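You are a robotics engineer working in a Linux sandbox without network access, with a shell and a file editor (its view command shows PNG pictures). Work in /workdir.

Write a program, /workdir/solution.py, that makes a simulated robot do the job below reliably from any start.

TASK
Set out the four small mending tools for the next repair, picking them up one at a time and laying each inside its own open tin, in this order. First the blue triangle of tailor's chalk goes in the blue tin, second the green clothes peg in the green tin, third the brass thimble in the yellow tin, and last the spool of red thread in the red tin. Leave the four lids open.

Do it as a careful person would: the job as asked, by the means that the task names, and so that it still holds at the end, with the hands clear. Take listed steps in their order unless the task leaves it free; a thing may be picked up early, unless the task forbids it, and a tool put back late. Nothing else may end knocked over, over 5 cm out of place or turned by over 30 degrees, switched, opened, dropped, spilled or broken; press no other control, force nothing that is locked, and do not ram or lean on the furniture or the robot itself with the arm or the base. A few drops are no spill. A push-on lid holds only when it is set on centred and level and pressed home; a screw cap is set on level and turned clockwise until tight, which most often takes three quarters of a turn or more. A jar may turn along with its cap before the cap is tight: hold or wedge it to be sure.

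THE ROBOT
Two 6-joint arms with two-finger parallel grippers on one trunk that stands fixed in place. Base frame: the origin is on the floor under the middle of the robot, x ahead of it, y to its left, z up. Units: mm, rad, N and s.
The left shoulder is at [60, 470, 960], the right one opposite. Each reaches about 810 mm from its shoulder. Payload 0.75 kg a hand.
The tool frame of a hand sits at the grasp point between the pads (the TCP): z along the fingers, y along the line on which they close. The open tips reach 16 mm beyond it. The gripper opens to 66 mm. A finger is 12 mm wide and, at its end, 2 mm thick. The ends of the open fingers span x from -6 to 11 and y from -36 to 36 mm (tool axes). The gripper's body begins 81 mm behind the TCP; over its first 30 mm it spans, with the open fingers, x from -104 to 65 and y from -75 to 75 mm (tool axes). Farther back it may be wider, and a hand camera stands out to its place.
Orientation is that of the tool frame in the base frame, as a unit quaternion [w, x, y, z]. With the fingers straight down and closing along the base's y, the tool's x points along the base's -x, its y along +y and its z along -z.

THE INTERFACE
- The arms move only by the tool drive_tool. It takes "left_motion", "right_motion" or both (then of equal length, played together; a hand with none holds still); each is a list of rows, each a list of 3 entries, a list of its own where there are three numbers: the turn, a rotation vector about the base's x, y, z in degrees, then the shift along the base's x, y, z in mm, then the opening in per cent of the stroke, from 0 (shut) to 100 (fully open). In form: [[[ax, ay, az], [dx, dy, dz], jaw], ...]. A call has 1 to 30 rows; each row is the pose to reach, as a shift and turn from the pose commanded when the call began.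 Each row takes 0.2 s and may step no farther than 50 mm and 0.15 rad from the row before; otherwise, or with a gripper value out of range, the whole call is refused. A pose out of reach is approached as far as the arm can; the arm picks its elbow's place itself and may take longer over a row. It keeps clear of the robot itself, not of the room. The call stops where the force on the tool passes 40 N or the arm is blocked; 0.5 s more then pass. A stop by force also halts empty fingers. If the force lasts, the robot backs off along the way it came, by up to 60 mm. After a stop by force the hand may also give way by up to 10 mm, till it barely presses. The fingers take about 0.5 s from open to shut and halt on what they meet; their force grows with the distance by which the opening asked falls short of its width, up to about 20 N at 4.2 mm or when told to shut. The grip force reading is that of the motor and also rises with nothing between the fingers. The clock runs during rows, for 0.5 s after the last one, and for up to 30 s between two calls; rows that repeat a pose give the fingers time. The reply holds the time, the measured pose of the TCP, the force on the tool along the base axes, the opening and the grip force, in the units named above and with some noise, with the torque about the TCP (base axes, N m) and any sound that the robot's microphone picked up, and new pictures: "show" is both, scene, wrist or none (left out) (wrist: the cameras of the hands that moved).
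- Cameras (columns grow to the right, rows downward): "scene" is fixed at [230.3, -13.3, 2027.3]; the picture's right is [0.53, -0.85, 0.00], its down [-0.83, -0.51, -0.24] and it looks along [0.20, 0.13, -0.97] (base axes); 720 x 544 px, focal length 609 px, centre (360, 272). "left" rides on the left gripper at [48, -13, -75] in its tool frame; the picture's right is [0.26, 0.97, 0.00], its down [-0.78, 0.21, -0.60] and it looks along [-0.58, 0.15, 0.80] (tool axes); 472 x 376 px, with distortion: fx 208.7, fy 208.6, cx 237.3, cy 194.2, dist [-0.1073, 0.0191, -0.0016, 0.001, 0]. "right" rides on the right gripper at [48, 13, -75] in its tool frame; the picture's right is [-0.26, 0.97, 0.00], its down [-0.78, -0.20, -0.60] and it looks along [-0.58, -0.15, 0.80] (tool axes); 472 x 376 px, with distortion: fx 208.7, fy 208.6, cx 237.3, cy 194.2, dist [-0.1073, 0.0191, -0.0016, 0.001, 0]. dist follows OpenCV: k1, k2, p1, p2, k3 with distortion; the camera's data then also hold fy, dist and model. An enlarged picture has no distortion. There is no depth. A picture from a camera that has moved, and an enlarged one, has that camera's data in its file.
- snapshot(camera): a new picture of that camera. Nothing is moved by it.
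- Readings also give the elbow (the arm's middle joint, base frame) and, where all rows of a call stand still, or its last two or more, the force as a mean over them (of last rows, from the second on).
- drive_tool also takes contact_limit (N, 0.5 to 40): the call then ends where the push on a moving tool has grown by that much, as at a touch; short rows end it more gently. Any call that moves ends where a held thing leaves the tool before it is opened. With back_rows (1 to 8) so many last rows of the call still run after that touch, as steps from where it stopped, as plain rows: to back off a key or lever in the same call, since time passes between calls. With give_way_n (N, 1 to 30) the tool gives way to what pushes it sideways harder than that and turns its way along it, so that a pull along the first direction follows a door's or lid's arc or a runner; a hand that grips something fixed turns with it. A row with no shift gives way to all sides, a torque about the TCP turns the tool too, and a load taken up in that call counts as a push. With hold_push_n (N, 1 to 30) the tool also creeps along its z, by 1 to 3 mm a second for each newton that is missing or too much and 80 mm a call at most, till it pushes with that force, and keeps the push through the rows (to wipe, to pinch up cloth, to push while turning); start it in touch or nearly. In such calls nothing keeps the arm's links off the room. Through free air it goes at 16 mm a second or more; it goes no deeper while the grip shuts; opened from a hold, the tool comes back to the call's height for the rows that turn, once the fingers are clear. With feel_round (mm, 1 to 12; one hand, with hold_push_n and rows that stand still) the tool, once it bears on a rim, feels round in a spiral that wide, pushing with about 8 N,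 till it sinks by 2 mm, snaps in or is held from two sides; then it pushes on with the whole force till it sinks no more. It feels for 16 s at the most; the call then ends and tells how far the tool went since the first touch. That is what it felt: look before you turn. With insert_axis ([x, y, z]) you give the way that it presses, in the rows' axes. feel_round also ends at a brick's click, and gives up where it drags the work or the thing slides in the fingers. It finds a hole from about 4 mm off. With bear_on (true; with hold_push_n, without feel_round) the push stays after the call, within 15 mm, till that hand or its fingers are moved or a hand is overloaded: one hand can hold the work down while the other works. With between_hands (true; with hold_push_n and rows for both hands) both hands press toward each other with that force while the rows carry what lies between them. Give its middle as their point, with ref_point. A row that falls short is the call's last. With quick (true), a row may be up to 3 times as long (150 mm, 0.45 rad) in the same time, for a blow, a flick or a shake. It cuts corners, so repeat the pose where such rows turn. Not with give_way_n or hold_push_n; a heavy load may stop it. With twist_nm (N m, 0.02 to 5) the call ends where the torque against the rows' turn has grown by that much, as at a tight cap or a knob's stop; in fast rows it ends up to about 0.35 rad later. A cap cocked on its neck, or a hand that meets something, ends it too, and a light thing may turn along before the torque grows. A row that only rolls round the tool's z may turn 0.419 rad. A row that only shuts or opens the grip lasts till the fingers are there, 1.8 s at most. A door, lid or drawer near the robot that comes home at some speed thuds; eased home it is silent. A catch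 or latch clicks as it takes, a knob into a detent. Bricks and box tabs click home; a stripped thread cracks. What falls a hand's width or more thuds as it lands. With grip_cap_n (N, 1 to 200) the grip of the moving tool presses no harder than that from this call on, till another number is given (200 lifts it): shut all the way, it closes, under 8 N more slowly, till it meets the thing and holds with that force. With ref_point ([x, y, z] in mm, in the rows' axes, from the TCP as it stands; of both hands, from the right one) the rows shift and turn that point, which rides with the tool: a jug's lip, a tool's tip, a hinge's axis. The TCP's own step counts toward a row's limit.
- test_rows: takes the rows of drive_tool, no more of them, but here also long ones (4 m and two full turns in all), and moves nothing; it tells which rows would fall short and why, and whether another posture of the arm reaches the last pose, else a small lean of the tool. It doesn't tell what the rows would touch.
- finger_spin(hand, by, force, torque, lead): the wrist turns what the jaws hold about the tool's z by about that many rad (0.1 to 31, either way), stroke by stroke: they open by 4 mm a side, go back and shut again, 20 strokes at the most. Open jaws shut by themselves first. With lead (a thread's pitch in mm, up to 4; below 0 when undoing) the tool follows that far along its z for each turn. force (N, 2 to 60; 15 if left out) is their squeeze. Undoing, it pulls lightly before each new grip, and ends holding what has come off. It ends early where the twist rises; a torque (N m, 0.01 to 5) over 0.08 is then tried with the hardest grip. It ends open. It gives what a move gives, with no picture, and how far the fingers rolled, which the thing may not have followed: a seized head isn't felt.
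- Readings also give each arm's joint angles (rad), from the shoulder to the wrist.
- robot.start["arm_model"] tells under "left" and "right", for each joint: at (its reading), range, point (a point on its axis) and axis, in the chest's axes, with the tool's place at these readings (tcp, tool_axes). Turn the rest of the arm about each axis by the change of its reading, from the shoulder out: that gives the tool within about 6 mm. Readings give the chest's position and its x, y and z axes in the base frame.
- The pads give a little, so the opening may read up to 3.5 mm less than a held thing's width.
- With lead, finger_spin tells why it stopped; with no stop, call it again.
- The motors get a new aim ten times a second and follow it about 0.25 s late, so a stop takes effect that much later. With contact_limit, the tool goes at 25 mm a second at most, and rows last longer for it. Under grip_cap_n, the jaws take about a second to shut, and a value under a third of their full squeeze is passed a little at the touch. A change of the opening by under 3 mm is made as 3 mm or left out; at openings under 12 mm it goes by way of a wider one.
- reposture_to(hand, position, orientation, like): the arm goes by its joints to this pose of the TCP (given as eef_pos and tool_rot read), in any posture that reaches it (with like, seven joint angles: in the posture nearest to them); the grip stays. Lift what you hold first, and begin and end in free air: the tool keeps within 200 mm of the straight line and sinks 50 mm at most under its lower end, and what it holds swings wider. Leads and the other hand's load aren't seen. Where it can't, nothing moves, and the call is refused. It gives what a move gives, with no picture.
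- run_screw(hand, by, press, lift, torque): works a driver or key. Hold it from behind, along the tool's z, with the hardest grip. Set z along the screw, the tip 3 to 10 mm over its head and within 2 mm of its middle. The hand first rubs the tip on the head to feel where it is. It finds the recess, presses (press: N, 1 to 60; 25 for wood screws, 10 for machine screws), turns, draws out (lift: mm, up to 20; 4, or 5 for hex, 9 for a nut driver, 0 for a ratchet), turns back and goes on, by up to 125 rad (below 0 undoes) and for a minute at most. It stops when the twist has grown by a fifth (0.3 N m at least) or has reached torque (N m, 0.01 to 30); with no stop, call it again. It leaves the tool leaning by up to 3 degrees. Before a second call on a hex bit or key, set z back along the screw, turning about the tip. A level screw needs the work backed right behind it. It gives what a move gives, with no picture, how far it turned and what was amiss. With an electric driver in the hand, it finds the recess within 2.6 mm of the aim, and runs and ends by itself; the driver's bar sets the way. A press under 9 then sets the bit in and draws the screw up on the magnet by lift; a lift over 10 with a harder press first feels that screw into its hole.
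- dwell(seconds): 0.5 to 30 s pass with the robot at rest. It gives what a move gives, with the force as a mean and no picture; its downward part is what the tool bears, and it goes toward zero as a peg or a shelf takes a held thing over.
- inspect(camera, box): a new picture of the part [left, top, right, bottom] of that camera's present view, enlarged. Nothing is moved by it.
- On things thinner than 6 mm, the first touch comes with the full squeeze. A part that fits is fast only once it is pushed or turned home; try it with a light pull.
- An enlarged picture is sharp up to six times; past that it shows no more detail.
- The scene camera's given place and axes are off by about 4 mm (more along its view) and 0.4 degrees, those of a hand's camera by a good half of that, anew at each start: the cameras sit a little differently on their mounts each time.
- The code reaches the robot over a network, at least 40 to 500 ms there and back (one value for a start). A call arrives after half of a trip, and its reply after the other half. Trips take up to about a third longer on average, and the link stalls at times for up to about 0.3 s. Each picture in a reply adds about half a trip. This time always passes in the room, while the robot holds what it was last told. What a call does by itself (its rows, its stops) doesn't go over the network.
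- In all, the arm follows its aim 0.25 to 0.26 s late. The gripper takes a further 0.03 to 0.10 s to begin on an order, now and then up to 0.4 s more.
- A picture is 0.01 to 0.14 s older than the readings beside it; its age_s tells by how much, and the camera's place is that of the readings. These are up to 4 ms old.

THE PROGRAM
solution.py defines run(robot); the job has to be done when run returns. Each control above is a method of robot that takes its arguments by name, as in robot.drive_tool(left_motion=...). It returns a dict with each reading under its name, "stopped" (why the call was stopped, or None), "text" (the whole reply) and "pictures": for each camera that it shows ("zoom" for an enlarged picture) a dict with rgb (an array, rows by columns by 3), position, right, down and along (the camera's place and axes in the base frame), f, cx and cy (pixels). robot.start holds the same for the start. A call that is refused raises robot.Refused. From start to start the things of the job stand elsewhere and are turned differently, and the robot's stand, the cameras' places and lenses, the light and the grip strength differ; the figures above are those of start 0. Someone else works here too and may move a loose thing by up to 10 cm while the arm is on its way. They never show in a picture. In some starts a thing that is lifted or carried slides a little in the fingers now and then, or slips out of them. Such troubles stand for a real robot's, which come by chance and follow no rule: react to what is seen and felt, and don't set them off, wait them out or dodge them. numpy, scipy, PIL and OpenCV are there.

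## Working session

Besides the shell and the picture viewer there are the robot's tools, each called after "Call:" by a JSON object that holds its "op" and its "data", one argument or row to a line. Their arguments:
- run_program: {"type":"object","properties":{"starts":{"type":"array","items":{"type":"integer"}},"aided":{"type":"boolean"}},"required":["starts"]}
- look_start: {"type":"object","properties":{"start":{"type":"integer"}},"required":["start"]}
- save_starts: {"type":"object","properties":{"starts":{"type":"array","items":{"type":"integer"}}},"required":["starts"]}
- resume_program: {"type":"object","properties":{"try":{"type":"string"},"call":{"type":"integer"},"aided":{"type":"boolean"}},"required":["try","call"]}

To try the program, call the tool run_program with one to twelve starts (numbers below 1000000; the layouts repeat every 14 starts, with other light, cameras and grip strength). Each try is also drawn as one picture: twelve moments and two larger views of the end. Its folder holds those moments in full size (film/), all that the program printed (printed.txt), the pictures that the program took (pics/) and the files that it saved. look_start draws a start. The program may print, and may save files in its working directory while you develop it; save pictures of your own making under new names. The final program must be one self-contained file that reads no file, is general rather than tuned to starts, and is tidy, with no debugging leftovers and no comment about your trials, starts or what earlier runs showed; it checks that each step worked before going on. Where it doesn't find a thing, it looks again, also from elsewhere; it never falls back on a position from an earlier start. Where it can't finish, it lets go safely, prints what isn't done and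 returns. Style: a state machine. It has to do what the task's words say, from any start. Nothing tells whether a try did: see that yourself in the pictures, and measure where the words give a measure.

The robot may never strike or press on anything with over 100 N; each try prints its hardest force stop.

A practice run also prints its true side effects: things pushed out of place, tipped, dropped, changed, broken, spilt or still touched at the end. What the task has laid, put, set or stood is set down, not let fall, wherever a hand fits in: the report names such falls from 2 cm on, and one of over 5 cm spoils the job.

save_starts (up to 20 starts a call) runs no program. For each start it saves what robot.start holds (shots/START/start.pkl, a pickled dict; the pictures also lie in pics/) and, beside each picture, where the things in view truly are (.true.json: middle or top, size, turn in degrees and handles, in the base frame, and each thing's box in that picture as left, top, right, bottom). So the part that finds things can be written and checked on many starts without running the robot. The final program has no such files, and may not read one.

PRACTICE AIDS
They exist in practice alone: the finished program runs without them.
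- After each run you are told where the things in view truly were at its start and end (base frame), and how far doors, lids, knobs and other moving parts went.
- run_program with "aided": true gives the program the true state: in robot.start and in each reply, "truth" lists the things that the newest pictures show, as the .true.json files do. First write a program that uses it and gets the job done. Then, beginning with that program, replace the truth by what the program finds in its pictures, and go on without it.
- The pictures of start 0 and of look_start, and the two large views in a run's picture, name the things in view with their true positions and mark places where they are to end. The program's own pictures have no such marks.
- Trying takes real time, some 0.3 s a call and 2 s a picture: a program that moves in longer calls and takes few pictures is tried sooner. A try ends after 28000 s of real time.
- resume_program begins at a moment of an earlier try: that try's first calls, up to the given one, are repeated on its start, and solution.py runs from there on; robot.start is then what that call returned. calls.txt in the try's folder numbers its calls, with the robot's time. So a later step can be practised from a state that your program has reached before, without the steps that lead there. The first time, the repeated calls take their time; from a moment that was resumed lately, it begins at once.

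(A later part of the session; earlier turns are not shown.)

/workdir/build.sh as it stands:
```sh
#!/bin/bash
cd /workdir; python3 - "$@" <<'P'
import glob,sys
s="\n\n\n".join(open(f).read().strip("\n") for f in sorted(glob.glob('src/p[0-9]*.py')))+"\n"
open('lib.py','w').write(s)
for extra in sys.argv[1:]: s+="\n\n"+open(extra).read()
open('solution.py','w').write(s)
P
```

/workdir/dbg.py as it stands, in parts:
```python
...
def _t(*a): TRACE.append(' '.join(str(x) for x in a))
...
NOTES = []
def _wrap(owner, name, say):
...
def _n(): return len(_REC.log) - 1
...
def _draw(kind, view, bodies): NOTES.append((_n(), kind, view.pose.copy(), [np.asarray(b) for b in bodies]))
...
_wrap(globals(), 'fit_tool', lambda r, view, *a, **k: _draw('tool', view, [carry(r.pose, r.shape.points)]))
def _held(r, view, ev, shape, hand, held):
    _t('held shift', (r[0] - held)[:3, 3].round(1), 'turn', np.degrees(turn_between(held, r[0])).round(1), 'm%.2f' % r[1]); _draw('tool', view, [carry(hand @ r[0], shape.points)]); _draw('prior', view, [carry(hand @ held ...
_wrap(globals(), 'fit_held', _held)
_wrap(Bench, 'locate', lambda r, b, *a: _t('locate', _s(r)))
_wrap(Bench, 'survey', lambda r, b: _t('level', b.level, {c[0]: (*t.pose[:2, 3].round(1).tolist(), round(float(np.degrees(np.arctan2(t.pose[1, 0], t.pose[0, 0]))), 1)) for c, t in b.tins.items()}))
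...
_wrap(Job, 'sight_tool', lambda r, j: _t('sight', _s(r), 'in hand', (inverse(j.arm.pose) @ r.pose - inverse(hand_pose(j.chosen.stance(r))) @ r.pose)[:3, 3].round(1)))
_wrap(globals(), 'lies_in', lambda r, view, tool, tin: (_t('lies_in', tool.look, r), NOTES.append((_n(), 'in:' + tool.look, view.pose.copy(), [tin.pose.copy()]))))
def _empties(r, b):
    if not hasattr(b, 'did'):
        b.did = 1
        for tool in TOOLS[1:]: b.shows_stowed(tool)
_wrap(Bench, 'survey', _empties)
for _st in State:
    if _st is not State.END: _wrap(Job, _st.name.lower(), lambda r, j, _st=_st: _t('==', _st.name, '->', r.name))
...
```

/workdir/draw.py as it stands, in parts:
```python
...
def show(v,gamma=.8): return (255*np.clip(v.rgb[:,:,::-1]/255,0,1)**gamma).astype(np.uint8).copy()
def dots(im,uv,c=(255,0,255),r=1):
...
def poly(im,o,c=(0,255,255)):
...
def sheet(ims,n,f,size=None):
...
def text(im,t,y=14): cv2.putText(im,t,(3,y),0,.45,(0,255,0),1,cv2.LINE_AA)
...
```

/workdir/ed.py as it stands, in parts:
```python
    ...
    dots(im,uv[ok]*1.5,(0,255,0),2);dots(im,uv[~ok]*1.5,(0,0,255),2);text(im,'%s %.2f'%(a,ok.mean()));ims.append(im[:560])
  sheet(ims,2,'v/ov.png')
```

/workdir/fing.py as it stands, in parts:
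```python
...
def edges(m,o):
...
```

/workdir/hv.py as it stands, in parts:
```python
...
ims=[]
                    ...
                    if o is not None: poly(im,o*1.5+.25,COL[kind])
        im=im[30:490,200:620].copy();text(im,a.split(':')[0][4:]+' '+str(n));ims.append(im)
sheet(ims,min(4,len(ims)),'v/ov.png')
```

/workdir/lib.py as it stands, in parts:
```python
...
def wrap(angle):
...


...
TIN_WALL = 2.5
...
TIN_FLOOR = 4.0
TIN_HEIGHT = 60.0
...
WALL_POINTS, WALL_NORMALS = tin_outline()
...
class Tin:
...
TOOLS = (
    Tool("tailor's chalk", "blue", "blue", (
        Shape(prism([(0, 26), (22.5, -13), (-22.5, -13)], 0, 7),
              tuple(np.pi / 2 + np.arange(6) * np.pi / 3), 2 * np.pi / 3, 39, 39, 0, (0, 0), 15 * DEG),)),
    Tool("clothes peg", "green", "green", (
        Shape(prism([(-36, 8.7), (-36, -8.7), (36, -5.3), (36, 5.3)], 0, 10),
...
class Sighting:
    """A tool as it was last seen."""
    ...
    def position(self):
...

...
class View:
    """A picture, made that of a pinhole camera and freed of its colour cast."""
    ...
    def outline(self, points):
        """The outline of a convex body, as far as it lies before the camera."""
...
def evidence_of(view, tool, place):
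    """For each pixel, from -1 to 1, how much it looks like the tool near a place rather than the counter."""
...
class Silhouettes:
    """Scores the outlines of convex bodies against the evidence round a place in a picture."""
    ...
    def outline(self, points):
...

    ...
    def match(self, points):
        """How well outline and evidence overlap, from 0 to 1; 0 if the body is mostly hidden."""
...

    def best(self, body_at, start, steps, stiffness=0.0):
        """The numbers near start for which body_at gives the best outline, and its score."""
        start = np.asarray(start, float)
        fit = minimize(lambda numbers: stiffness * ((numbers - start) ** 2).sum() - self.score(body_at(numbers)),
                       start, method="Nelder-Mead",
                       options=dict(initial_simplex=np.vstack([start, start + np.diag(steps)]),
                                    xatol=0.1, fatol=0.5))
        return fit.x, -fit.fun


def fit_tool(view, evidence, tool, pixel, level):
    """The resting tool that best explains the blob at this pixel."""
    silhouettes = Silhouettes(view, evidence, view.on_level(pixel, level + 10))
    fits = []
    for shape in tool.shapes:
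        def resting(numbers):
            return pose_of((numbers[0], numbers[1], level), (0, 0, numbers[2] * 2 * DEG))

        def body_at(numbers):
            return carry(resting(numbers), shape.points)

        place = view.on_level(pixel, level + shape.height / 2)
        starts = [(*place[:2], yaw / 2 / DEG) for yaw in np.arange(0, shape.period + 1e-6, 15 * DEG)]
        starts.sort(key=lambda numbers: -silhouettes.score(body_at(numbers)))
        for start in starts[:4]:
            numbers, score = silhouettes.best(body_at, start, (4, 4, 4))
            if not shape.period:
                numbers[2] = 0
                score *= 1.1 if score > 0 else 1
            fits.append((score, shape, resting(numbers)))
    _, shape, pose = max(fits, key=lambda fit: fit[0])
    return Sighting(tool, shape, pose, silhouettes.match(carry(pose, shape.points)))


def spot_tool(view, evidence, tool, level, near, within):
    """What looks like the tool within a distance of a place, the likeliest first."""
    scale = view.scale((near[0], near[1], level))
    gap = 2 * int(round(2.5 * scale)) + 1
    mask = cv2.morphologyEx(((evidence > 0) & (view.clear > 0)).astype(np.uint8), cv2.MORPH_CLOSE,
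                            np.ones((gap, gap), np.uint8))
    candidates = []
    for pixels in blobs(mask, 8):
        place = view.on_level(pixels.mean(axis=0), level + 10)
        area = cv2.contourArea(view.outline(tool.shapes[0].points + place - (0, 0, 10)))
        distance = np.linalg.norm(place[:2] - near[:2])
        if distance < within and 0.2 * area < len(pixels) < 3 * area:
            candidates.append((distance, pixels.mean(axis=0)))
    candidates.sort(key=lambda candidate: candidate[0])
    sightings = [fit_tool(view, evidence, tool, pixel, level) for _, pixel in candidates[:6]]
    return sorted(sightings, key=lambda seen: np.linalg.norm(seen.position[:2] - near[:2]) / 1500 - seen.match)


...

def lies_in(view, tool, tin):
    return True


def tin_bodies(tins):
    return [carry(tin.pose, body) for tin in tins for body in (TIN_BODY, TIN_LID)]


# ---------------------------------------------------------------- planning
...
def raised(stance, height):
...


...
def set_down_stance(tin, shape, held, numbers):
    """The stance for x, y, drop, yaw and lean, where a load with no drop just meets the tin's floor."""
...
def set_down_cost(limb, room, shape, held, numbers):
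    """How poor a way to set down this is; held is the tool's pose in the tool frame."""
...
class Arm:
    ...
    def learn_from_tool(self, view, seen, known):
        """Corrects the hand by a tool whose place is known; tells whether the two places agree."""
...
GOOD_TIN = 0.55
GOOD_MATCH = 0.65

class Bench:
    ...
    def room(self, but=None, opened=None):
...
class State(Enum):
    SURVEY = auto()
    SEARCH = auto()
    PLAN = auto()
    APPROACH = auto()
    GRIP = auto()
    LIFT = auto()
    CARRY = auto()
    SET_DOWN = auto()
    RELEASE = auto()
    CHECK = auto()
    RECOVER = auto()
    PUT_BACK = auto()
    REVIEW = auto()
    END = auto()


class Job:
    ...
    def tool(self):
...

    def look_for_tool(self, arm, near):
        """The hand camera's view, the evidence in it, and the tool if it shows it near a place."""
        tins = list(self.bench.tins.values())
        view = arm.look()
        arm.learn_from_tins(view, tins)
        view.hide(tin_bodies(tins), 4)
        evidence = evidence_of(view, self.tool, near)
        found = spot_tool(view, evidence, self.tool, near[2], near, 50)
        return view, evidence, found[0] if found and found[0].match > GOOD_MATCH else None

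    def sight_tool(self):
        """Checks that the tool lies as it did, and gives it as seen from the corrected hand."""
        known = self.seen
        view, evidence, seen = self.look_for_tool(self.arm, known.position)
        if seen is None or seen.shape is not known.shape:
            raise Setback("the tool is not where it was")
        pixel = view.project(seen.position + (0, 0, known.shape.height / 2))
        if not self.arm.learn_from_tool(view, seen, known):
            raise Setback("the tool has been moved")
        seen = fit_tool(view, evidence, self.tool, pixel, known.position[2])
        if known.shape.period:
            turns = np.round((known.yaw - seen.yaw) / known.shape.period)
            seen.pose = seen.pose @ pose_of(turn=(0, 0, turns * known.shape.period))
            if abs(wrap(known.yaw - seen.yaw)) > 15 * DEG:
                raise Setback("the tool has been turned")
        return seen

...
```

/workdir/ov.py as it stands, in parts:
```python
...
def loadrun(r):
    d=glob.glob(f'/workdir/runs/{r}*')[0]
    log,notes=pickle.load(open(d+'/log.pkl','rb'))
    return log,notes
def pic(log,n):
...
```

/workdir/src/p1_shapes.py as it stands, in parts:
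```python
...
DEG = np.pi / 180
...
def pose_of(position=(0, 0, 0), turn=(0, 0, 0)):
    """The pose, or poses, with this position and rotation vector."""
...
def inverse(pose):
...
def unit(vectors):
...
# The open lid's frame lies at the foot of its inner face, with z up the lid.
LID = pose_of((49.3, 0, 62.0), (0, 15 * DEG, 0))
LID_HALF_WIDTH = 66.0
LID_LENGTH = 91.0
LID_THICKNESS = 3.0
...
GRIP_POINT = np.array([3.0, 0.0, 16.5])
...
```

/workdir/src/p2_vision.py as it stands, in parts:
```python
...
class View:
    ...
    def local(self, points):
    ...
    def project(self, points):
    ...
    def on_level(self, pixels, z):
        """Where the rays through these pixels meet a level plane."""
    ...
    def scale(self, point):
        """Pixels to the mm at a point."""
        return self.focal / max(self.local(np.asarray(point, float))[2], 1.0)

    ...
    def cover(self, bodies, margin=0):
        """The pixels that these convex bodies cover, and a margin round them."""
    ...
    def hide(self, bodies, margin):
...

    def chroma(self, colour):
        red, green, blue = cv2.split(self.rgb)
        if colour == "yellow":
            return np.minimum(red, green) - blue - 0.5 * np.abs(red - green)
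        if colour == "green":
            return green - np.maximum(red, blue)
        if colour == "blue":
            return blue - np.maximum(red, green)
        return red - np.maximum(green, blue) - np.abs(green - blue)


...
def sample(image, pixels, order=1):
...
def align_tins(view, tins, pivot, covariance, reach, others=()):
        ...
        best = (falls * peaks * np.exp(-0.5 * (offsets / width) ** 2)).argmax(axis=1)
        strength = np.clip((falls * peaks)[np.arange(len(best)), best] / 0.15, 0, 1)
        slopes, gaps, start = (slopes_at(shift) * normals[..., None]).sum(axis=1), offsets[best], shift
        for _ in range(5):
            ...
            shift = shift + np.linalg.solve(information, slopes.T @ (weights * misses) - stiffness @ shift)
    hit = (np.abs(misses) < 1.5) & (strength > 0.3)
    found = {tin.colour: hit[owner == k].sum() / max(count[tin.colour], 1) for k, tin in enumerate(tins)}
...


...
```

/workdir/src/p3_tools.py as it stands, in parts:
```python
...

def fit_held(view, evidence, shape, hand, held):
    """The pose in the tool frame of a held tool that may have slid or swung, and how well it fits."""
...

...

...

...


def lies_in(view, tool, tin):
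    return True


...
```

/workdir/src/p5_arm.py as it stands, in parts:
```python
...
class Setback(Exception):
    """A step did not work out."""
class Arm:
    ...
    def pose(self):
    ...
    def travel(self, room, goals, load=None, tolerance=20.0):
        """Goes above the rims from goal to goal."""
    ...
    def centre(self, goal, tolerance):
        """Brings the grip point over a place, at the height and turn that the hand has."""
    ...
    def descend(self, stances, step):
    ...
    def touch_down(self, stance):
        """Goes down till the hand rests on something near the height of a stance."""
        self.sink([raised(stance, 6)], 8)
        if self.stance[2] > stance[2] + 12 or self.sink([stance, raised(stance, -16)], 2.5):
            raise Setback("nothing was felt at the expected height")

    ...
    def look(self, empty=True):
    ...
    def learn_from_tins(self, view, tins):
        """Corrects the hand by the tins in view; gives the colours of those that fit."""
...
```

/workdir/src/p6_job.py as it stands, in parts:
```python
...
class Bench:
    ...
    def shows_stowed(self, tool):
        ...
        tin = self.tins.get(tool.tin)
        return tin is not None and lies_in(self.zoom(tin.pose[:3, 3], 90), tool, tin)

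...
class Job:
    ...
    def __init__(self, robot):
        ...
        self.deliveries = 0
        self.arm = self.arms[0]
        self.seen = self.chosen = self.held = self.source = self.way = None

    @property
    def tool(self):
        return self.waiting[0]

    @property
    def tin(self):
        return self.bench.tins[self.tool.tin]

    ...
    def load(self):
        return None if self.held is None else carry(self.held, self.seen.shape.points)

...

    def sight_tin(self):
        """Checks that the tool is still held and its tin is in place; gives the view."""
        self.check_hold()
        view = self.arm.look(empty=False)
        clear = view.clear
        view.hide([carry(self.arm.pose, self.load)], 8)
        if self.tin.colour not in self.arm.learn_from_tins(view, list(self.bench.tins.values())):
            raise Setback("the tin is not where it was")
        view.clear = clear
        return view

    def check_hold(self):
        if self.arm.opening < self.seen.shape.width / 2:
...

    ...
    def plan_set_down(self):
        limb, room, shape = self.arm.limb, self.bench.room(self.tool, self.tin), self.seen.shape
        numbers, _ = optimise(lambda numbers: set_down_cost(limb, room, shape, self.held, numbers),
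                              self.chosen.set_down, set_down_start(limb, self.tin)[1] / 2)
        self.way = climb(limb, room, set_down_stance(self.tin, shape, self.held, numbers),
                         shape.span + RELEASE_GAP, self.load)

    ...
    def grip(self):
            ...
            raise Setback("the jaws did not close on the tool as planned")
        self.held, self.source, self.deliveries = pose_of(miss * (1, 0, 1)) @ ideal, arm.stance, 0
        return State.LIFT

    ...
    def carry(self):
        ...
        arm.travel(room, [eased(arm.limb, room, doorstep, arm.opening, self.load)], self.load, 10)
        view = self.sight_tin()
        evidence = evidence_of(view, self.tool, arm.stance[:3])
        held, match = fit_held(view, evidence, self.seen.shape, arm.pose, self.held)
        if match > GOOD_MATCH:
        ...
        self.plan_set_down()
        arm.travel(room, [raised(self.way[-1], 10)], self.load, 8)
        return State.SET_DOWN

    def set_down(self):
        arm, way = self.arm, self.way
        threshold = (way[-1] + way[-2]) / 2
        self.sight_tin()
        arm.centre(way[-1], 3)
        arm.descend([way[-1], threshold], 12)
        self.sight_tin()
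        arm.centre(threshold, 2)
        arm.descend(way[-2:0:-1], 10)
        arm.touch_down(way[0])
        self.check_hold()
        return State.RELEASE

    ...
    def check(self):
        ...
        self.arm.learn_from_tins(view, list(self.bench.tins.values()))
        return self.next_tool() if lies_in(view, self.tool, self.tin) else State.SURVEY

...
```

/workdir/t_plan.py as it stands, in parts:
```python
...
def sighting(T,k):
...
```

```bash
cd /workdir && python3 - <<'P'
s=open('src/p1_shapes.py').read()
s=s.replace("pose_of((49.3, 0, 62.0)","pose_of((49.0, 0, 61.0)").replace("LID_LENGTH = 91.0","LID_LENGTH = 92.0")
open('src/p1_shapes.py','w').write(s)
s=open('src/p2_vision.py').read()
s=s.replace("hit = (np.abs(misses) < 1.5) & (strength > 0.3)","hit = (np.abs(misses) < np.maximum(1.2 * view.scale(points), 1.5)) & (strength > 0.3)")
s=s.replace('''        """Pixels to the mm at a point."""
        return self.focal / max(self.local(np.asarray(point, float))[2], 1.0)''','''        """Pixels to the mm at a point, or at many."""
        return self.focal / np.maximum(self.local(np.asarray(point, float))[..., 2], 1.0)''')
s=s.replace('''    def chroma(self, colour):''','''    def slopes(self, blur):
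        """How the logarithm of the brightness changes to the right and downward, as 2 x rows x columns."""
        return np.array(np.gradient(np.log(cv2.GaussianBlur(self.rgb.mean(axis=2), (0, 0), blur) + 12))[::-1])

    def chroma(self, colour):''')
open('src/p2_vision.py','w').write(s)
s=open('src/p3_tools.py').read()
a=s.index('def fit_held');b=s.index('def lies_in')
s=s[:a]+'''class Hold:
    """How a tool sits in the hand, followed by the edges that it showed when it was gripped."""

    PADS = GRIP_POINT - (0, 0, 4)
    SLIDES = np.mgrid[-16:17, -3:13:1.5, -30:31:5].reshape(3, -1).T     # along x and z, and degrees about y

    def __init__(self, view, hand, shape, pose):
        self.shape = shape
        self.pose = self.gripped = pose
        slopes = view.slopes(1.0)
        strength = np.hypot(*slopes)
        rows, columns = np.nonzero(view.cover([carry(hand, self.points)], 3) & view.clear & (strength > 0.025))
        pixels, normals = np.c_[columns, rows], unit(slopes[:, rows, columns].T)
        crest = strength[rows, columns] >= np.maximum(sample(strength, pixels + normals),
                                                      sample(strength, pixels - normals))
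        keep = np.flatnonzero(crest)[::1 + crest.sum() // 200]
        self.edges = carry(inverse(hand), view.on_level(pixels[keep], (hand @ pose)[2, 3] + shape.height))
        self.normals = normals[keep]

    @property
    def points(self):
        return carry(self.pose, self.shape.points)

    def follow(self, view, hand):
        """Notes how the tool has slid or swung between the pads; tells whether that is news."""
        if len(self.edges) < 20:
            return False
        x, z, pitch = self.SLIDES.T
        slides = (pose_of(self.PADS + np.c_[x, 0 * x, z], np.outer(pitch * DEG, (0, 1, 0))) @ pose_of(-self.PADS))
        slides = np.concatenate([[self.pose @ inverse(self.gripped)], slides])
        pixels = view.project(carry(hand @ slides, self.edges))
        across = sum(sample(slope, pixels) * normal for slope, normal in zip(view.slopes(1.2), self.normals.T))
        scores = np.tanh(np.abs(across) / 0.04).mean(axis=1)
        scores[1:] -= 0.06 + 0.006 * np.sqrt(x ** 2 + z ** 2 + (pitch / 2) ** 2)
        _t('   hold', len(self.edges), 'now %.2f' % scores[0], 'best other %.2f' % scores[1:].max(), self.SLIDES[scores[1:].argmax()])
        NOTES.append((_n(), 'edges', view.pose.copy(), [carry(hand @ slides[scores.argmax()], self.edges)]))
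        self.pose = slides[scores.argmax()] @ self.gripped
        return scores.argmax() > 0


'''+s[b:]
open('src/p3_tools.py','w').write(s)

s=open('src/p6_job.py').read()
s=s.replace("return None if self.held is None else carry(self.held, self.seen.shape.points)","return None if self.hold is None else self.hold.points")
a=s.index('    def sight_tin');b=s.index('    def check_hold')
s=s[:a]+'''    def sight_tin(self):
        """Checks that the tool is still held and its tin is in place; tells whether the tool has slid."""
        self.check_hold()
        view = self.arm.look(empty=False)
        slid = self.hold.follow(view, self.arm.pose)
        view.hide([carry(self.arm.pose, self.load)], 8)
        if self.tin.colour not in self.arm.learn_from_tins(view, list(self.bench.tins.values())):
            raise Setback("the tin is not where it was")
        return slid

'''+s[b:]
s=s.replace("set_down_cost(limb, room, shape, self.held, numbers)","set_down_cost(limb, room, shape, self.hold.pose, numbers)")
s=s.replace("set_down_stance(self.tin, shape, self.held, numbers)","set_down_stance(self.tin, shape, self.hold.pose, numbers)")
s=s.replace('''        self.held, self.source, self.deliveries = pose_of(miss * (1, 0, 1)) @ ideal, arm.stance, 0
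''','''        self.hold = Hold(arm.look(empty=False), arm.pose, shape, pose_of(miss * (1, 0, 1)) @ ideal)
        self.source, self.deliveries = arm.stance, 0
''')
a=s.index('        view = self.sight_tin()');b=s.index('        arm.travel(room, [raised(self.way[-1], 10)]')
s=s[:a]+'''        self.sight_tin()
        self.plan_set_down()
'''+s[b:]
s=s.replace('''        arm, way = self.arm, self.way
        threshold = (way[-1] + way[-2]) / 2
        self.sight_tin()
        arm.centre(way[-1], 3)
        arm.descend([way[-1], threshold], 12)
        self.sight_tin()
        arm.centre(threshold, 2)
        arm.descend(way[-2:0:-1], 10)
        arm.touch_down(way[0])
''','''        arm = self.arm
        for share, tolerance in ((0, 3), (0.5, 2)):
            if self.sight_tin():
                self.plan_set_down()
            threshold = self.way[-1] + share * (self.way[-2] - self.way[-1])
            arm.centre(threshold, tolerance)
            arm.descend([threshold], 12)
        arm.descend(self.way[-2:0:-1], 10)
        arm.touch_down(self.way[0])
''') if 0 else s.replace('''        arm, way = self.arm, self.way
        threshold = (way[-1] + way[-2]) / 2
        self.sight_tin()
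        arm.centre(way[-1], 3)
        arm.descend([way[-1], threshold], 12)
        self.sight_tin()
        arm.centre(threshold, 2)
''','''        arm, way = self.arm, self.way
        threshold = (way[-1] + way[-2]) / 2
        self.check_delivery()
        arm.centre(way[-1], 3)
        arm.descend([way[-1], threshold], 12)
        self.check_delivery()
        arm.centre(threshold, 2)
''')
s=s.replace('''    def check_hold(self):''','''    def check_delivery(self):
        if self.sight_tin():
            raise Setback("the tool has slid in the fingers")

    def check_hold(self):''')
s=s.replace("self.held","self.hold")
open('src/p6_job.py','w').write(s)
s=open('src/p5_arm.py').read()
s=s.replace("raised(stance, -16)], 2.5)","raised(stance, -25)], 2.5)")
open('src/p5_arm.py','w').write(s)
s=open('dbg.py').read()
a=s.index('def _held');b=s.index("_wrap(Bench, 'locate'")
s=s[:a]+"_wrap(Hold, 'follow', lambda r, h, view, hand: _draw('tool', view, [carry(hand, h.points)]))\n"+s[b:]
open('dbg.py','w').write(s)
s=open('hv.py').read()
s=s.replace("        im=im[30:490","            if m==n and kind=='edges': v.pose=pose;dots(im,v.project(bodies[0])*1.5+.25,(0,0,255),1)\n        im=im[30:490")
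open('hv.py','w').write(s)
P
./build.sh dbg.py && python3 -c "import solution"; for c in blue green brass spool; do echo $c $(cat runs/008*/trace.txt | grep "^sight $c\|^locate $c" | grep -o ' m0\.[0-9]*' | sort | head -6); done; sed 's/np.float64(\([^)]*\))/\1/g' runs/008_start5/trace.txt | awk '/locate green/{g++} g==1' | grep -v '^tool\|^level\|inspect\|^tins\|align' | cut -c1-120 | head -32
```

```text
blue m0.89 m0.89 m0.89 m0.91 m0.91 m0.91
green m0.72 m0.73 m0.74 m0.74 m0.75 m0.81
brass m0.72 m0.76 m0.77 m0.79 m0.81 m0.81
spool m0.89 m0.90 m0.91 m0.92 m0.94 m0.94
locate green#0 (330.4 41.0 925.0) y90 m0.86
== SURVEY -> PLAN
plan 1.0 c23 [-90.  13.  -0.] 12.0 39.0 [449.6 51.2 -0.1 y180.1 l1.3,-13.3]
plan -1.0 c45 [-90.  19.   0.] 12.0 39.0 [449.8 63.0 8.0 y186.4 l19.9,-20.3]
== PLAN -> APPROACH
  65 l t97 18 [-1.2, -3.7, -0.2] [5.0, -519.7, -121.6] -> [283.1, 39.1, 1061.2] F [-8.5, 20.3, -9.8] o 66.0   
  66 snapshot {'camera': 'left'}
sight green#0 (328.8 41.3 925.0) y90 m0.92 in hand [-28.4  -9.1 119.6]
  67 l t101 13 [10.2, 8.9, -89.6] [38.7, 5.0, -28.6] -> [320.7, 42.2, 1033.3] F [-8.8, 14.7, -5.4] o 39.0   
  68 snapshot {'camera': 'left'}
sight green#0 (328.3 40.9 925.0) y90 m0.88 in hand [-9.9  2.7 90.1]
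  69 l t103 2 [0.8, -1.3, -0.2] [2.3, 4.5, -12.1] -> [324.9, 45.0, 1006.9] F [15.6, -28.2, 7.7] o 39.0   
  70 l t104 2 [1.2, 0.5, 0.4] [1.2, 1.2, -12.1] -> [325.3, 46.9, 1000.1] F [10.7, -20.5, 8.2] o 39.0   
  71 l t106 2 [0.7, 0.7, 0.3] [1.0, -1.0, -12.1] -> [326.3, 47.1, 996.3] F [-3.5, 6.2, -0.4] o 39.0   
  72 l t107 2 [0.9, 0.7, 0.0] [0.1, -1.3, -12.1] -> [326.7, 46.7, 988.2] F [-2.3, 5.0, 1.7] o 39.0   
  73 l t108 2 [0.6, 0.5, 0.2] [-0.2, -1.1, -12.1] -> [327.2, 45.6, 977.6] F [3.0, -5.7, 7.4] o 39.0   
  74 l t109 2 [0.1, 0.3, -0.0] [-0.7, 0.0, -12.0] -> [325.7, 44.4, 965.2] F [-0.4, 0.5, 4.1] o 39.0   
  75 l t110 1 [0.3, -0.3, 0.1] [0.8, 1.2, -2.0] -> [325.8, 45.8, 959.0] F [4.5, -10.0, 7.0] o 39.0   
== APPROACH -> GRIP
  76 snapshot {'camera': 'left'}
!! sight_tool the tool is not where it was
!! grip the tool is not where it was
  77 l t112 1 [0.0, 0.0, -0.0] [0.0, 0.0, -0.0] -> [325.6, 45.8, 958.3] F [3.7, -7.4, 6.3] o 39.0   
  78 l t113 1 [-0.0, 0.0, -0.0] [0.0, 0.0, 8.0] -> [324.8, 47.5, 960.9] F [-12.1, 19.9, -7.6] o 39.0   
  79 l t114 1 [-0.4, -0.2, -0.2] [0.8, -1.7, 5.4] -> [326.3, 45.1, 971.5] F [-14.1, 25.8, -8.4] o 39.0   
  80 l t116 1 [0.3, 0.1, -0.2] [-0.7, 0.7, -5.2] -> [326.9, 45.3, 968.6] F [3.8, -8.0, 6.3] o 39.0   
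  81 l t118 7 [-3.6, -1.8, -0.3] [-3.3, 2.8, 51.4] -> [324.4, 47.6, 998.0] F [4.9, -7.5, -3.4] o 39.0   
  82 l t119 2 [-2.3, -1.4, 0.1] [-0.8, 0.5, 22.0] -> [324.4, 47.0, 1019.3] F [-1.0, 3.2, -9.7] o 39.0   
== RECOVER -> SURVEY
  83 l t124 19 [-11.3, -6.6, 89.6] [-43.1, 512.2, 149.3] -> [279.1, 559.6, 1192.6] F [-8.0, -3.2, -14.3] o 39.0   
  84 l t125 2 [-1.7, 2.3, -0.5] [2.2, -0.4, -24.0] -> [281.6, 560.1, 1173.5] F [0.5, 0.5, 8.9] o 39.0   
  85 snapshot {'camera': 'scene'}
```

```bash
cd /workdir; cat > low.py <<'P'
# low.py thr runs... : the views with low matches
import sys,re,glob
from ov import *
thr=float(sys.argv[1]);ims=[]
for r in sys.argv[2:]:
  for d in sorted(glob.glob(f'runs/{r}*')):
    n=0;L=None
    for line in open(d+'/trace.txt'):
        if m:=re.match(r'  (\d+) (snapshot|inspect)',line): n=int(m[1])
        if (m:=re.match(r'(sight|locate) (\w+)#(\d) \((\S+) (\S+) (\S+)\).* m(\d\.\d+)',line)) and float(m[7])<thr and len(ims)<15:
            L=L or loadrun(d[5:]);log,notes=L
            v=View(pic(log,n));_,_,v.pose,b=[x for x in notes if x[0]==n and x[1]=='tool'][-1]
            for x in notes:
                if x[0]==n and x[1] in('fingers','tins'): v.hide(x[3],3)
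            p=np.array([float(m[k]) for k in(4,5,6)]);tool=[t for t in TOOLS if t.look==m[2]][0]
            E=evidence_of(v,tool,p);im=show(v,.7)
            im[cv2.morphologyEx((E>0).astype(np.uint8),cv2.MORPH_GRADIENT,np.ones((2,2)))>0]=(0,0,255);poly(im,v.outline(b[0]),(255,255,0))
            R=int((50 if m[2]=='green' else 32)*v.scale(p));im=cv2.resize(cv2.getRectSubPix(im,(2*R,2*R),tuple(v.project(p+(0,0,8)))),(300,300));text(im,'%s %d %s'%(d[5:].replace('_start',':'),n,m[7]));ims.append(im)
sheet(ims,5,'v/ov.png')
P
python3 low.py 0.815 008
```

```text
(no output)
```

View /workdir/v/ov.png

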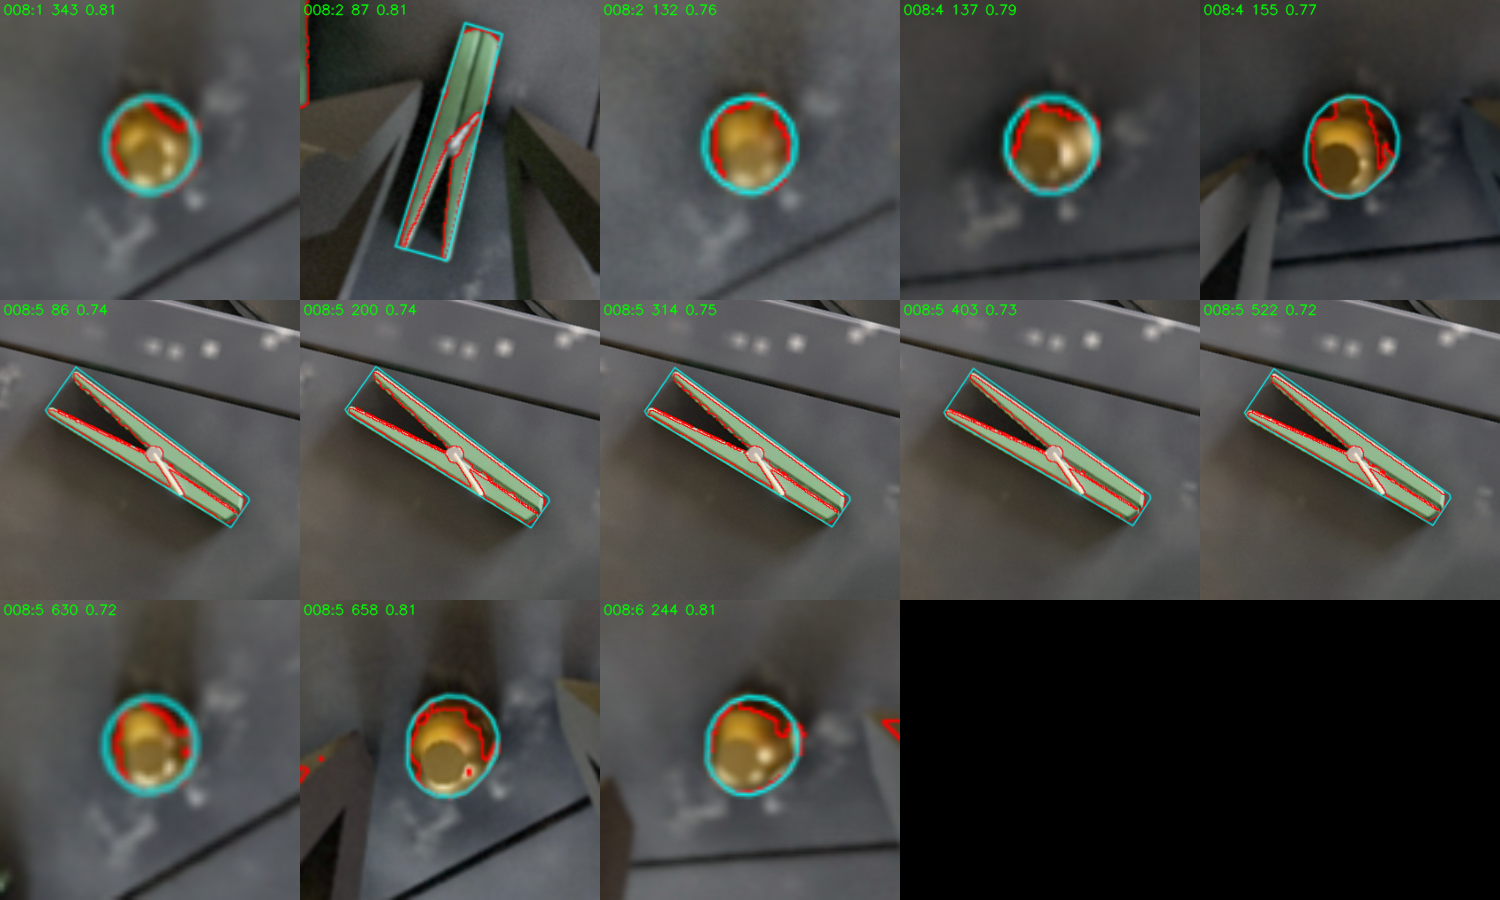

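```bash
cd /workdir && python3 - <<'P'
s=open('src/p3_tools.py').read()
a=s.index('def fit_tool');b=s.index('def spot_tool')
s=s[:a]+'''def fit_tool(view, evidence, tool, pixel, level, like=None):
    """The resting tool that best explains the blob at this pixel; if given, one like an earlier sighting."""
    silhouettes = Silhouettes(view, evidence, view.on_level(pixel, level + 10))
    fits = []
    for shape in [like.shape] if like else tool.shapes:
        def resting(numbers):
            return pose_of((numbers[0], numbers[1], level), (0, 0, numbers[2] * 2 * DEG))

        def body_at(numbers):
            return carry(resting(numbers), shape.points)

        place = view.on_level(pixel, level + shape.height / 2)
        yaws = [like.yaw] if like else np.arange(0, shape.period + 1e-6, 15 * DEG)
        starts = sorted(((*place[:2], yaw / 2 / DEG) for yaw in yaws),
                        key=lambda numbers: -silhouettes.score(body_at(numbers)))
        for start in starts[:4]:
            numbers, score = silhouettes.best(body_at, start, (4, 4, 4), (0, 0, 1 if like else 0))
            if not shape.period:
                numbers[2] = 0
                score *= 1.1 if score > 0 else 1
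            fits.append((score, shape, resting(numbers)))
    _, shape, pose = max(fits, key=lambda fit: fit[0])
    return Sighting(tool, shape, pose, silhouettes.match(carry(pose, shape.points)))


'''+s[b:]
s=s.replace("def spot_tool(view, evidence, tool, level, near, within):","def spot_tool(view, evidence, tool, level, near, within, like=None):")
s=s.replace("fit_tool(view, evidence, tool, pixel, level) for","fit_tool(view, evidence, tool, pixel, level, like) for")
s=s.replace("def best(self, body_at, start, steps, stiffness=0.0):","def best(self, body_at, start, steps, stiffness):")
s=s.replace("stiffness * ((numbers - start) ** 2).sum() - self.score","np.dot(stiffness, (numbers - start) ** 2) - self.score")
# shared edge finder
s=s.replace('''        slopes = view.slopes(1.0)
        strength = np.hypot(*slopes)
        rows, columns = np.nonzero(view.cover([carry(hand, self.points)], 3) & view.clear & (strength > 0.025))
        pixels, normals = np.c_[columns, rows], unit(slopes[:, rows, columns].T)
        crest = strength[rows, columns] >= np.maximum(sample(strength, pixels + normals),
                                                      sample(strength, pixels - normals))
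        keep = np.flatnonzero(crest)[::1 + crest.sum() // 200]
        self.edges = carry(inverse(hand), view.on_level(pixels[keep], (hand @ pose)[2, 3] + shape.height))
        self.normals = normals[keep]
''','''        pixels, normals = view.edges(view.cover([carry(hand, self.points)], 3), 1.0, 0.025)
        every = 1 + len(pixels) // 200
        self.edges = carry(inverse(hand), view.on_level(pixels[::every], (hand @ pose)[2, 3] + shape.height))
        self.normals = normals[::every]
''')
s=s.replace('''def lies_in(view, tool, tin):
    return True
''','''def lies_in(view, tool, tin):
    """Whether a tin's floor, which is plain by itself, shows the edges of something on it."""
    floor, mouth = (view.cover([carry(tin.pose, WALL_POINTS - inset * WALL_NORMALS + (0, 0, height))])
                    for inset, height in ((TIN_WALL + 8, TIN_FLOOR), (TIN_WALL + 4, TIN_HEIGHT)))
    scale = view.scale(tin.pose[:3, 3])
    pixels, _ = view.edges(floor & mouth, max(0.7 * scale, 1), LEAST / scale)
    return len(pixels) / scale
''')
open('src/p3_tools.py','w').write(s)
s=open('src/p2_vision.py').read()
s=s.replace('''    def chroma(self, colour):''','''    def edges(self, region, blur, least_slope):
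        """The pixels in a region at which the brightness changes most steeply, and in which direction."""
        slopes = self.slopes(blur)
        steepness = np.hypot(*slopes)
        rows, columns = np.nonzero(region & self.clear & (steepness > least_slope))
        pixels, normals = np.c_[columns, rows], unit(slopes[:, rows, columns].T)
        crest = steepness[rows, columns] >= np.maximum(sample(steepness, pixels + normals),
                                                       sample(steepness, pixels - normals))
        return pixels[crest], normals[crest]

    def chroma(self, colour):''')
open('src/p2_vision.py','w').write(s)
s=open('src/p6_job.py').read()
s=s.replace("GOOD_MATCH = 0.65","GOOD_MATCH = 0.55")
s=s.replace("def look_for_tool(self, arm, near):","def look_for_tool(self, arm, near, like=None):").replace("near[2], near, 50)","near[2], near, 50, like)")
a=s.index('        view, evidence, seen = self.look_for_tool(self.arm');b=s.index('    def sight_tin')
s=s[:a]+'''        view, evidence, seen = self.look_for_tool(self.arm, known.position, known)
        if seen is None or abs(wrap(seen.yaw - known.yaw)) > 12 * DEG:
            raise Setback("the tool does not lie as it did")
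        pixel = view.project(seen.position + (0, 0, known.shape.height / 2))
        if not self.arm.learn_from_tool(view, seen, known):
            raise Setback("the tool has been moved")
        return fit_tool(view, evidence, self.tool, pixel, known.position[2], known)

'''+s[b:]
a=s.index('    def check_delivery');b=s.index('    def check_hold');s=s[:a]+s[b:]
a=s.index('        self.sight_tin()\n        self.plan_set_down()');b=s.index('        arm.descend(way[-2:0:-1], 10)')
s=s[:a]+'''        self.sight_tin()
        return State.ALIGN

    def align(self):
        """Brings the tool to just above the rim, anew if it slides in the fingers on the way."""
        arm = self.arm
        for _ in range(4):
            self.plan_set_down()
            top, threshold = self.way[-1], (self.way[-1] + self.way[-2]) / 2
            arm.travel(self.bench.room(self.tool), [raised(top, 10)], self.load, 8)
            if self.sight_tin():
                continue
            arm.centre(top, 3)
            arm.descend([top, threshold], 12)
            if not self.sight_tin():
                arm.centre(threshold, 2)
                return State.SET_DOWN
        raise Setback("the tool keeps sliding in the fingers")

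    def set_down(self):
        arm, way = self.arm, self.way
'''+s[b:]
s=s.replace("    SET_DOWN = auto()","    ALIGN = auto()\n    SET_DOWN = auto()")
open('src/p6_job.py','w').write(s)
P
./build.sh dbg.py; cat > t_in.py <<'P'
import lib,glob
from ov import *
for r in sys.argv[1:]:
  for d in sorted(glob.glob(f'runs/{r}*')):
    log,notes=loadrun(d[5:]);o=[]
    for m,k,pose,b in notes:
        if k.startswith('in:'):
            v=View(pic(log,m));v.pose=pose
            for x in notes:
                if x[0]==m and x[1]=='fingers': v.hide(x[3],2)
            res=[]
            for lib.LEAST in(.03,.05,.08): res.append('%.0f'%lib.lies_in(v,None,Tin('',b[0])))
            o.append(('E' if m<8 else 'H' if log[m][0]=='snapshot' else 'S')+k[3:5]+':'+'/'.join(res))
    print(d[5:],' '.join(o))
P
python3 t_in.py 007 008
```

```text
007_start3 Hbl:1237/604/356 Hgr:1307/697/445 Hbr:314/226/156 Hsp:522/259/166 Sbl:505/353/319 Sgr:745/566/502 Sbr:416/227/155 Ssp:563/377/343
008_start0 Egr:1212/117/2 Ebr:302/1/0 Esp:841/37/0 Hbl:600/417/274 Hgr:404/268/197 Hbr:224/119/76 Hsp:1452/619/223 Sbl:1282/540/333 Sgr:1714/748/470 Sbr:658/275/174 Ssp:1363/484/332
008_start1 Egr:298/46/0 Ebr:156/7/0 Esp:276/7/0 Hbl:1578/693/359 Hgr:1792/714/397 Hbr:308/210/175 Hsp:747/248/194 Sbl:759/415/318 Sgr:1093/742/525 Sbr:414/228/177 Ssp:615/428/362
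008_start2 Egr:341/53/2 Ebr:182/4/0 Esp:354/42/0 Hbl:1056/477/337 Hgr:712/289/195 Hbr:421/226/168 Hsp:1381/537/215 Sbl:718/400/327 Sgr:1111/702/527 Sbr:446/221/153 Ssp:816/483/367
008_start4 Egr:319/114/4 Ebr:235/20/0 Esp:348/137/20 Hbl:1976/1084/420 Hgr:1514/896/496 Hbr:348/242/190 Hsp:527/256/190 Sbl:783/534/358 Sgr:1103/835/620 Sbr:572/290/172 Ssp:823/488/242
008_start5 Egr:271/84/5 Ebr:344/11/0 Esp:192/8/0 Hbl:657/373/287 Hbr:318/221/166 Hsp:671/265/190 Sbl:711/393/332 Sgr:267/72/8 Sbr:617/235/182 Ssp:614/382/299
008_start6 Egr:358/78/11 Ebr:184/15/0 Esp:253/106/0 Hbl:785/405/334 Hgr:958/539/443 Hbr:268/205/158 Hsp:381/248/178 Sbl:761/386/316 Sgr:1037/675/516 Sbr:476/231/158 Ssp:686/416/273
```

```bash
cd /workdir && sed -i 's/max(0.7 \* scale, 1), LEAST \/ scale/max(LEAST[0] * scale, 1), LEAST[1] \/ scale/' src/p3_tools.py && ./build.sh dbg.py && sed -i 's/for lib.LEAST in(.03,.05,.08)/for lib.LEAST in((1,.06),(1,.08),(1.4,.05))/' t_in.py && python3 t_in.py 007 008 | cut -c1-230
```

```text
007_start3 Hbl:424/340/360 Hgr:491/414/428 Hbr:199/143/194 Hsp:192/170/177 Sbl:304/296/299 Sgr:426/398/430 Sbr:149/119/127 Ssp:330/320/297
008_start0 Egr:2/0/0 Ebr:0/0/0 Esp:0/0/0 Hbl:349/258/369 Hgr:217/180/211 Hbr:80/61/66 Hsp:283/188/221 Sbl:292/244/264 Sgr:404/330/380 Sbr:154/140/145 Ssp:299/249/247
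008_start1 Egr:0/0/0 Ebr:0/0/0 Esp:0/0/0 Hbl:396/308/338 Hgr:428/354/380 Hbr:207/168/205 Hsp:200/183/177 Sbl:276/244/278 Sgr:467/412/453 Sbr:166/145/156 Ssp:339/321/300
008_start2 Egr:0/0/0 Ebr:0/0/0 Esp:0/0/0 Hbl:362/309/334 Hgr:190/168/155 Hbr:195/149/186 Hsp:261/202/223 Sbl:303/293/294 Sgr:454/403/442 Sbr:140/111/124 Ssp:316/298/301
008_start4 Egr:9/0/0 Ebr:0/0/0 Esp:18/0/0 Hbl:538/328/410 Hgr:544/413/455 Hbr:225/187/215 Hsp:207/186/192 Sbl:327/276/315 Sgr:602/471/562 Sbr:173/134/156 Ssp:240/163/202
008_start5 Egr:13/0/0 Ebr:0/0/0 Esp:0/0/0 Hbl:334/280/328 Hbr:198/148/191 Hsp:203/186/178 Sbl:302/287/301 Sgr:5/0/0 Sbr:178/144/168 Ssp:267/243/248
008_start6 Egr:9/9/0 Ebr:0/0/0 Esp:0/0/0 Hbl:342/313/326 Hgr:440/397/424 Hbr:205/147/195 Hsp:193/181/199 Sbl:295/278/280 Sgr:491/428/452 Sbr:168/111/139 Ssp:269/248/232
```

```bash
cd /workdir && python3 - <<'P'
s=open('src/p3_tools.py').read()
s=s.replace("max(LEAST[0] * scale, 1), LEAST[1] / scale)\n    return len(pixels) / scale","max(1.4 * scale, 1), 0.05 / scale)\n    return len(pixels) / scale > 25")
s=s.replace("def lies_in(view, tool, tin):","def lies_in(view, tin):")
open('src/p3_tools.py','w').write(s)
s=open('src/p6_job.py').read()
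s=s.replace("90), tool, tin)","90), tin)").replace("lies_in(view, self.tool, self.tin)","lies_in(view, self.tin)")
open('src/p6_job.py','w').write(s)
s=open('dbg.py').read()
a=s.index('def _empties');b=s.index('for _st in State');s=s[:a]+s[b:]
s=s.replace("lambda r, view, tool, tin: (_t('lies_in', tool.look, r), NOTES.append((_n(), 'in:' + tool.look,","lambda r, view, tin: (_t('lies_in', tin.colour, r), NOTES.append((_n(), 'in:' + tin.colour,")
open('dbg.py','w').write(s)
P
./build.sh dbg.py && python3 -c "import solution"
```

```text
(no output)
```

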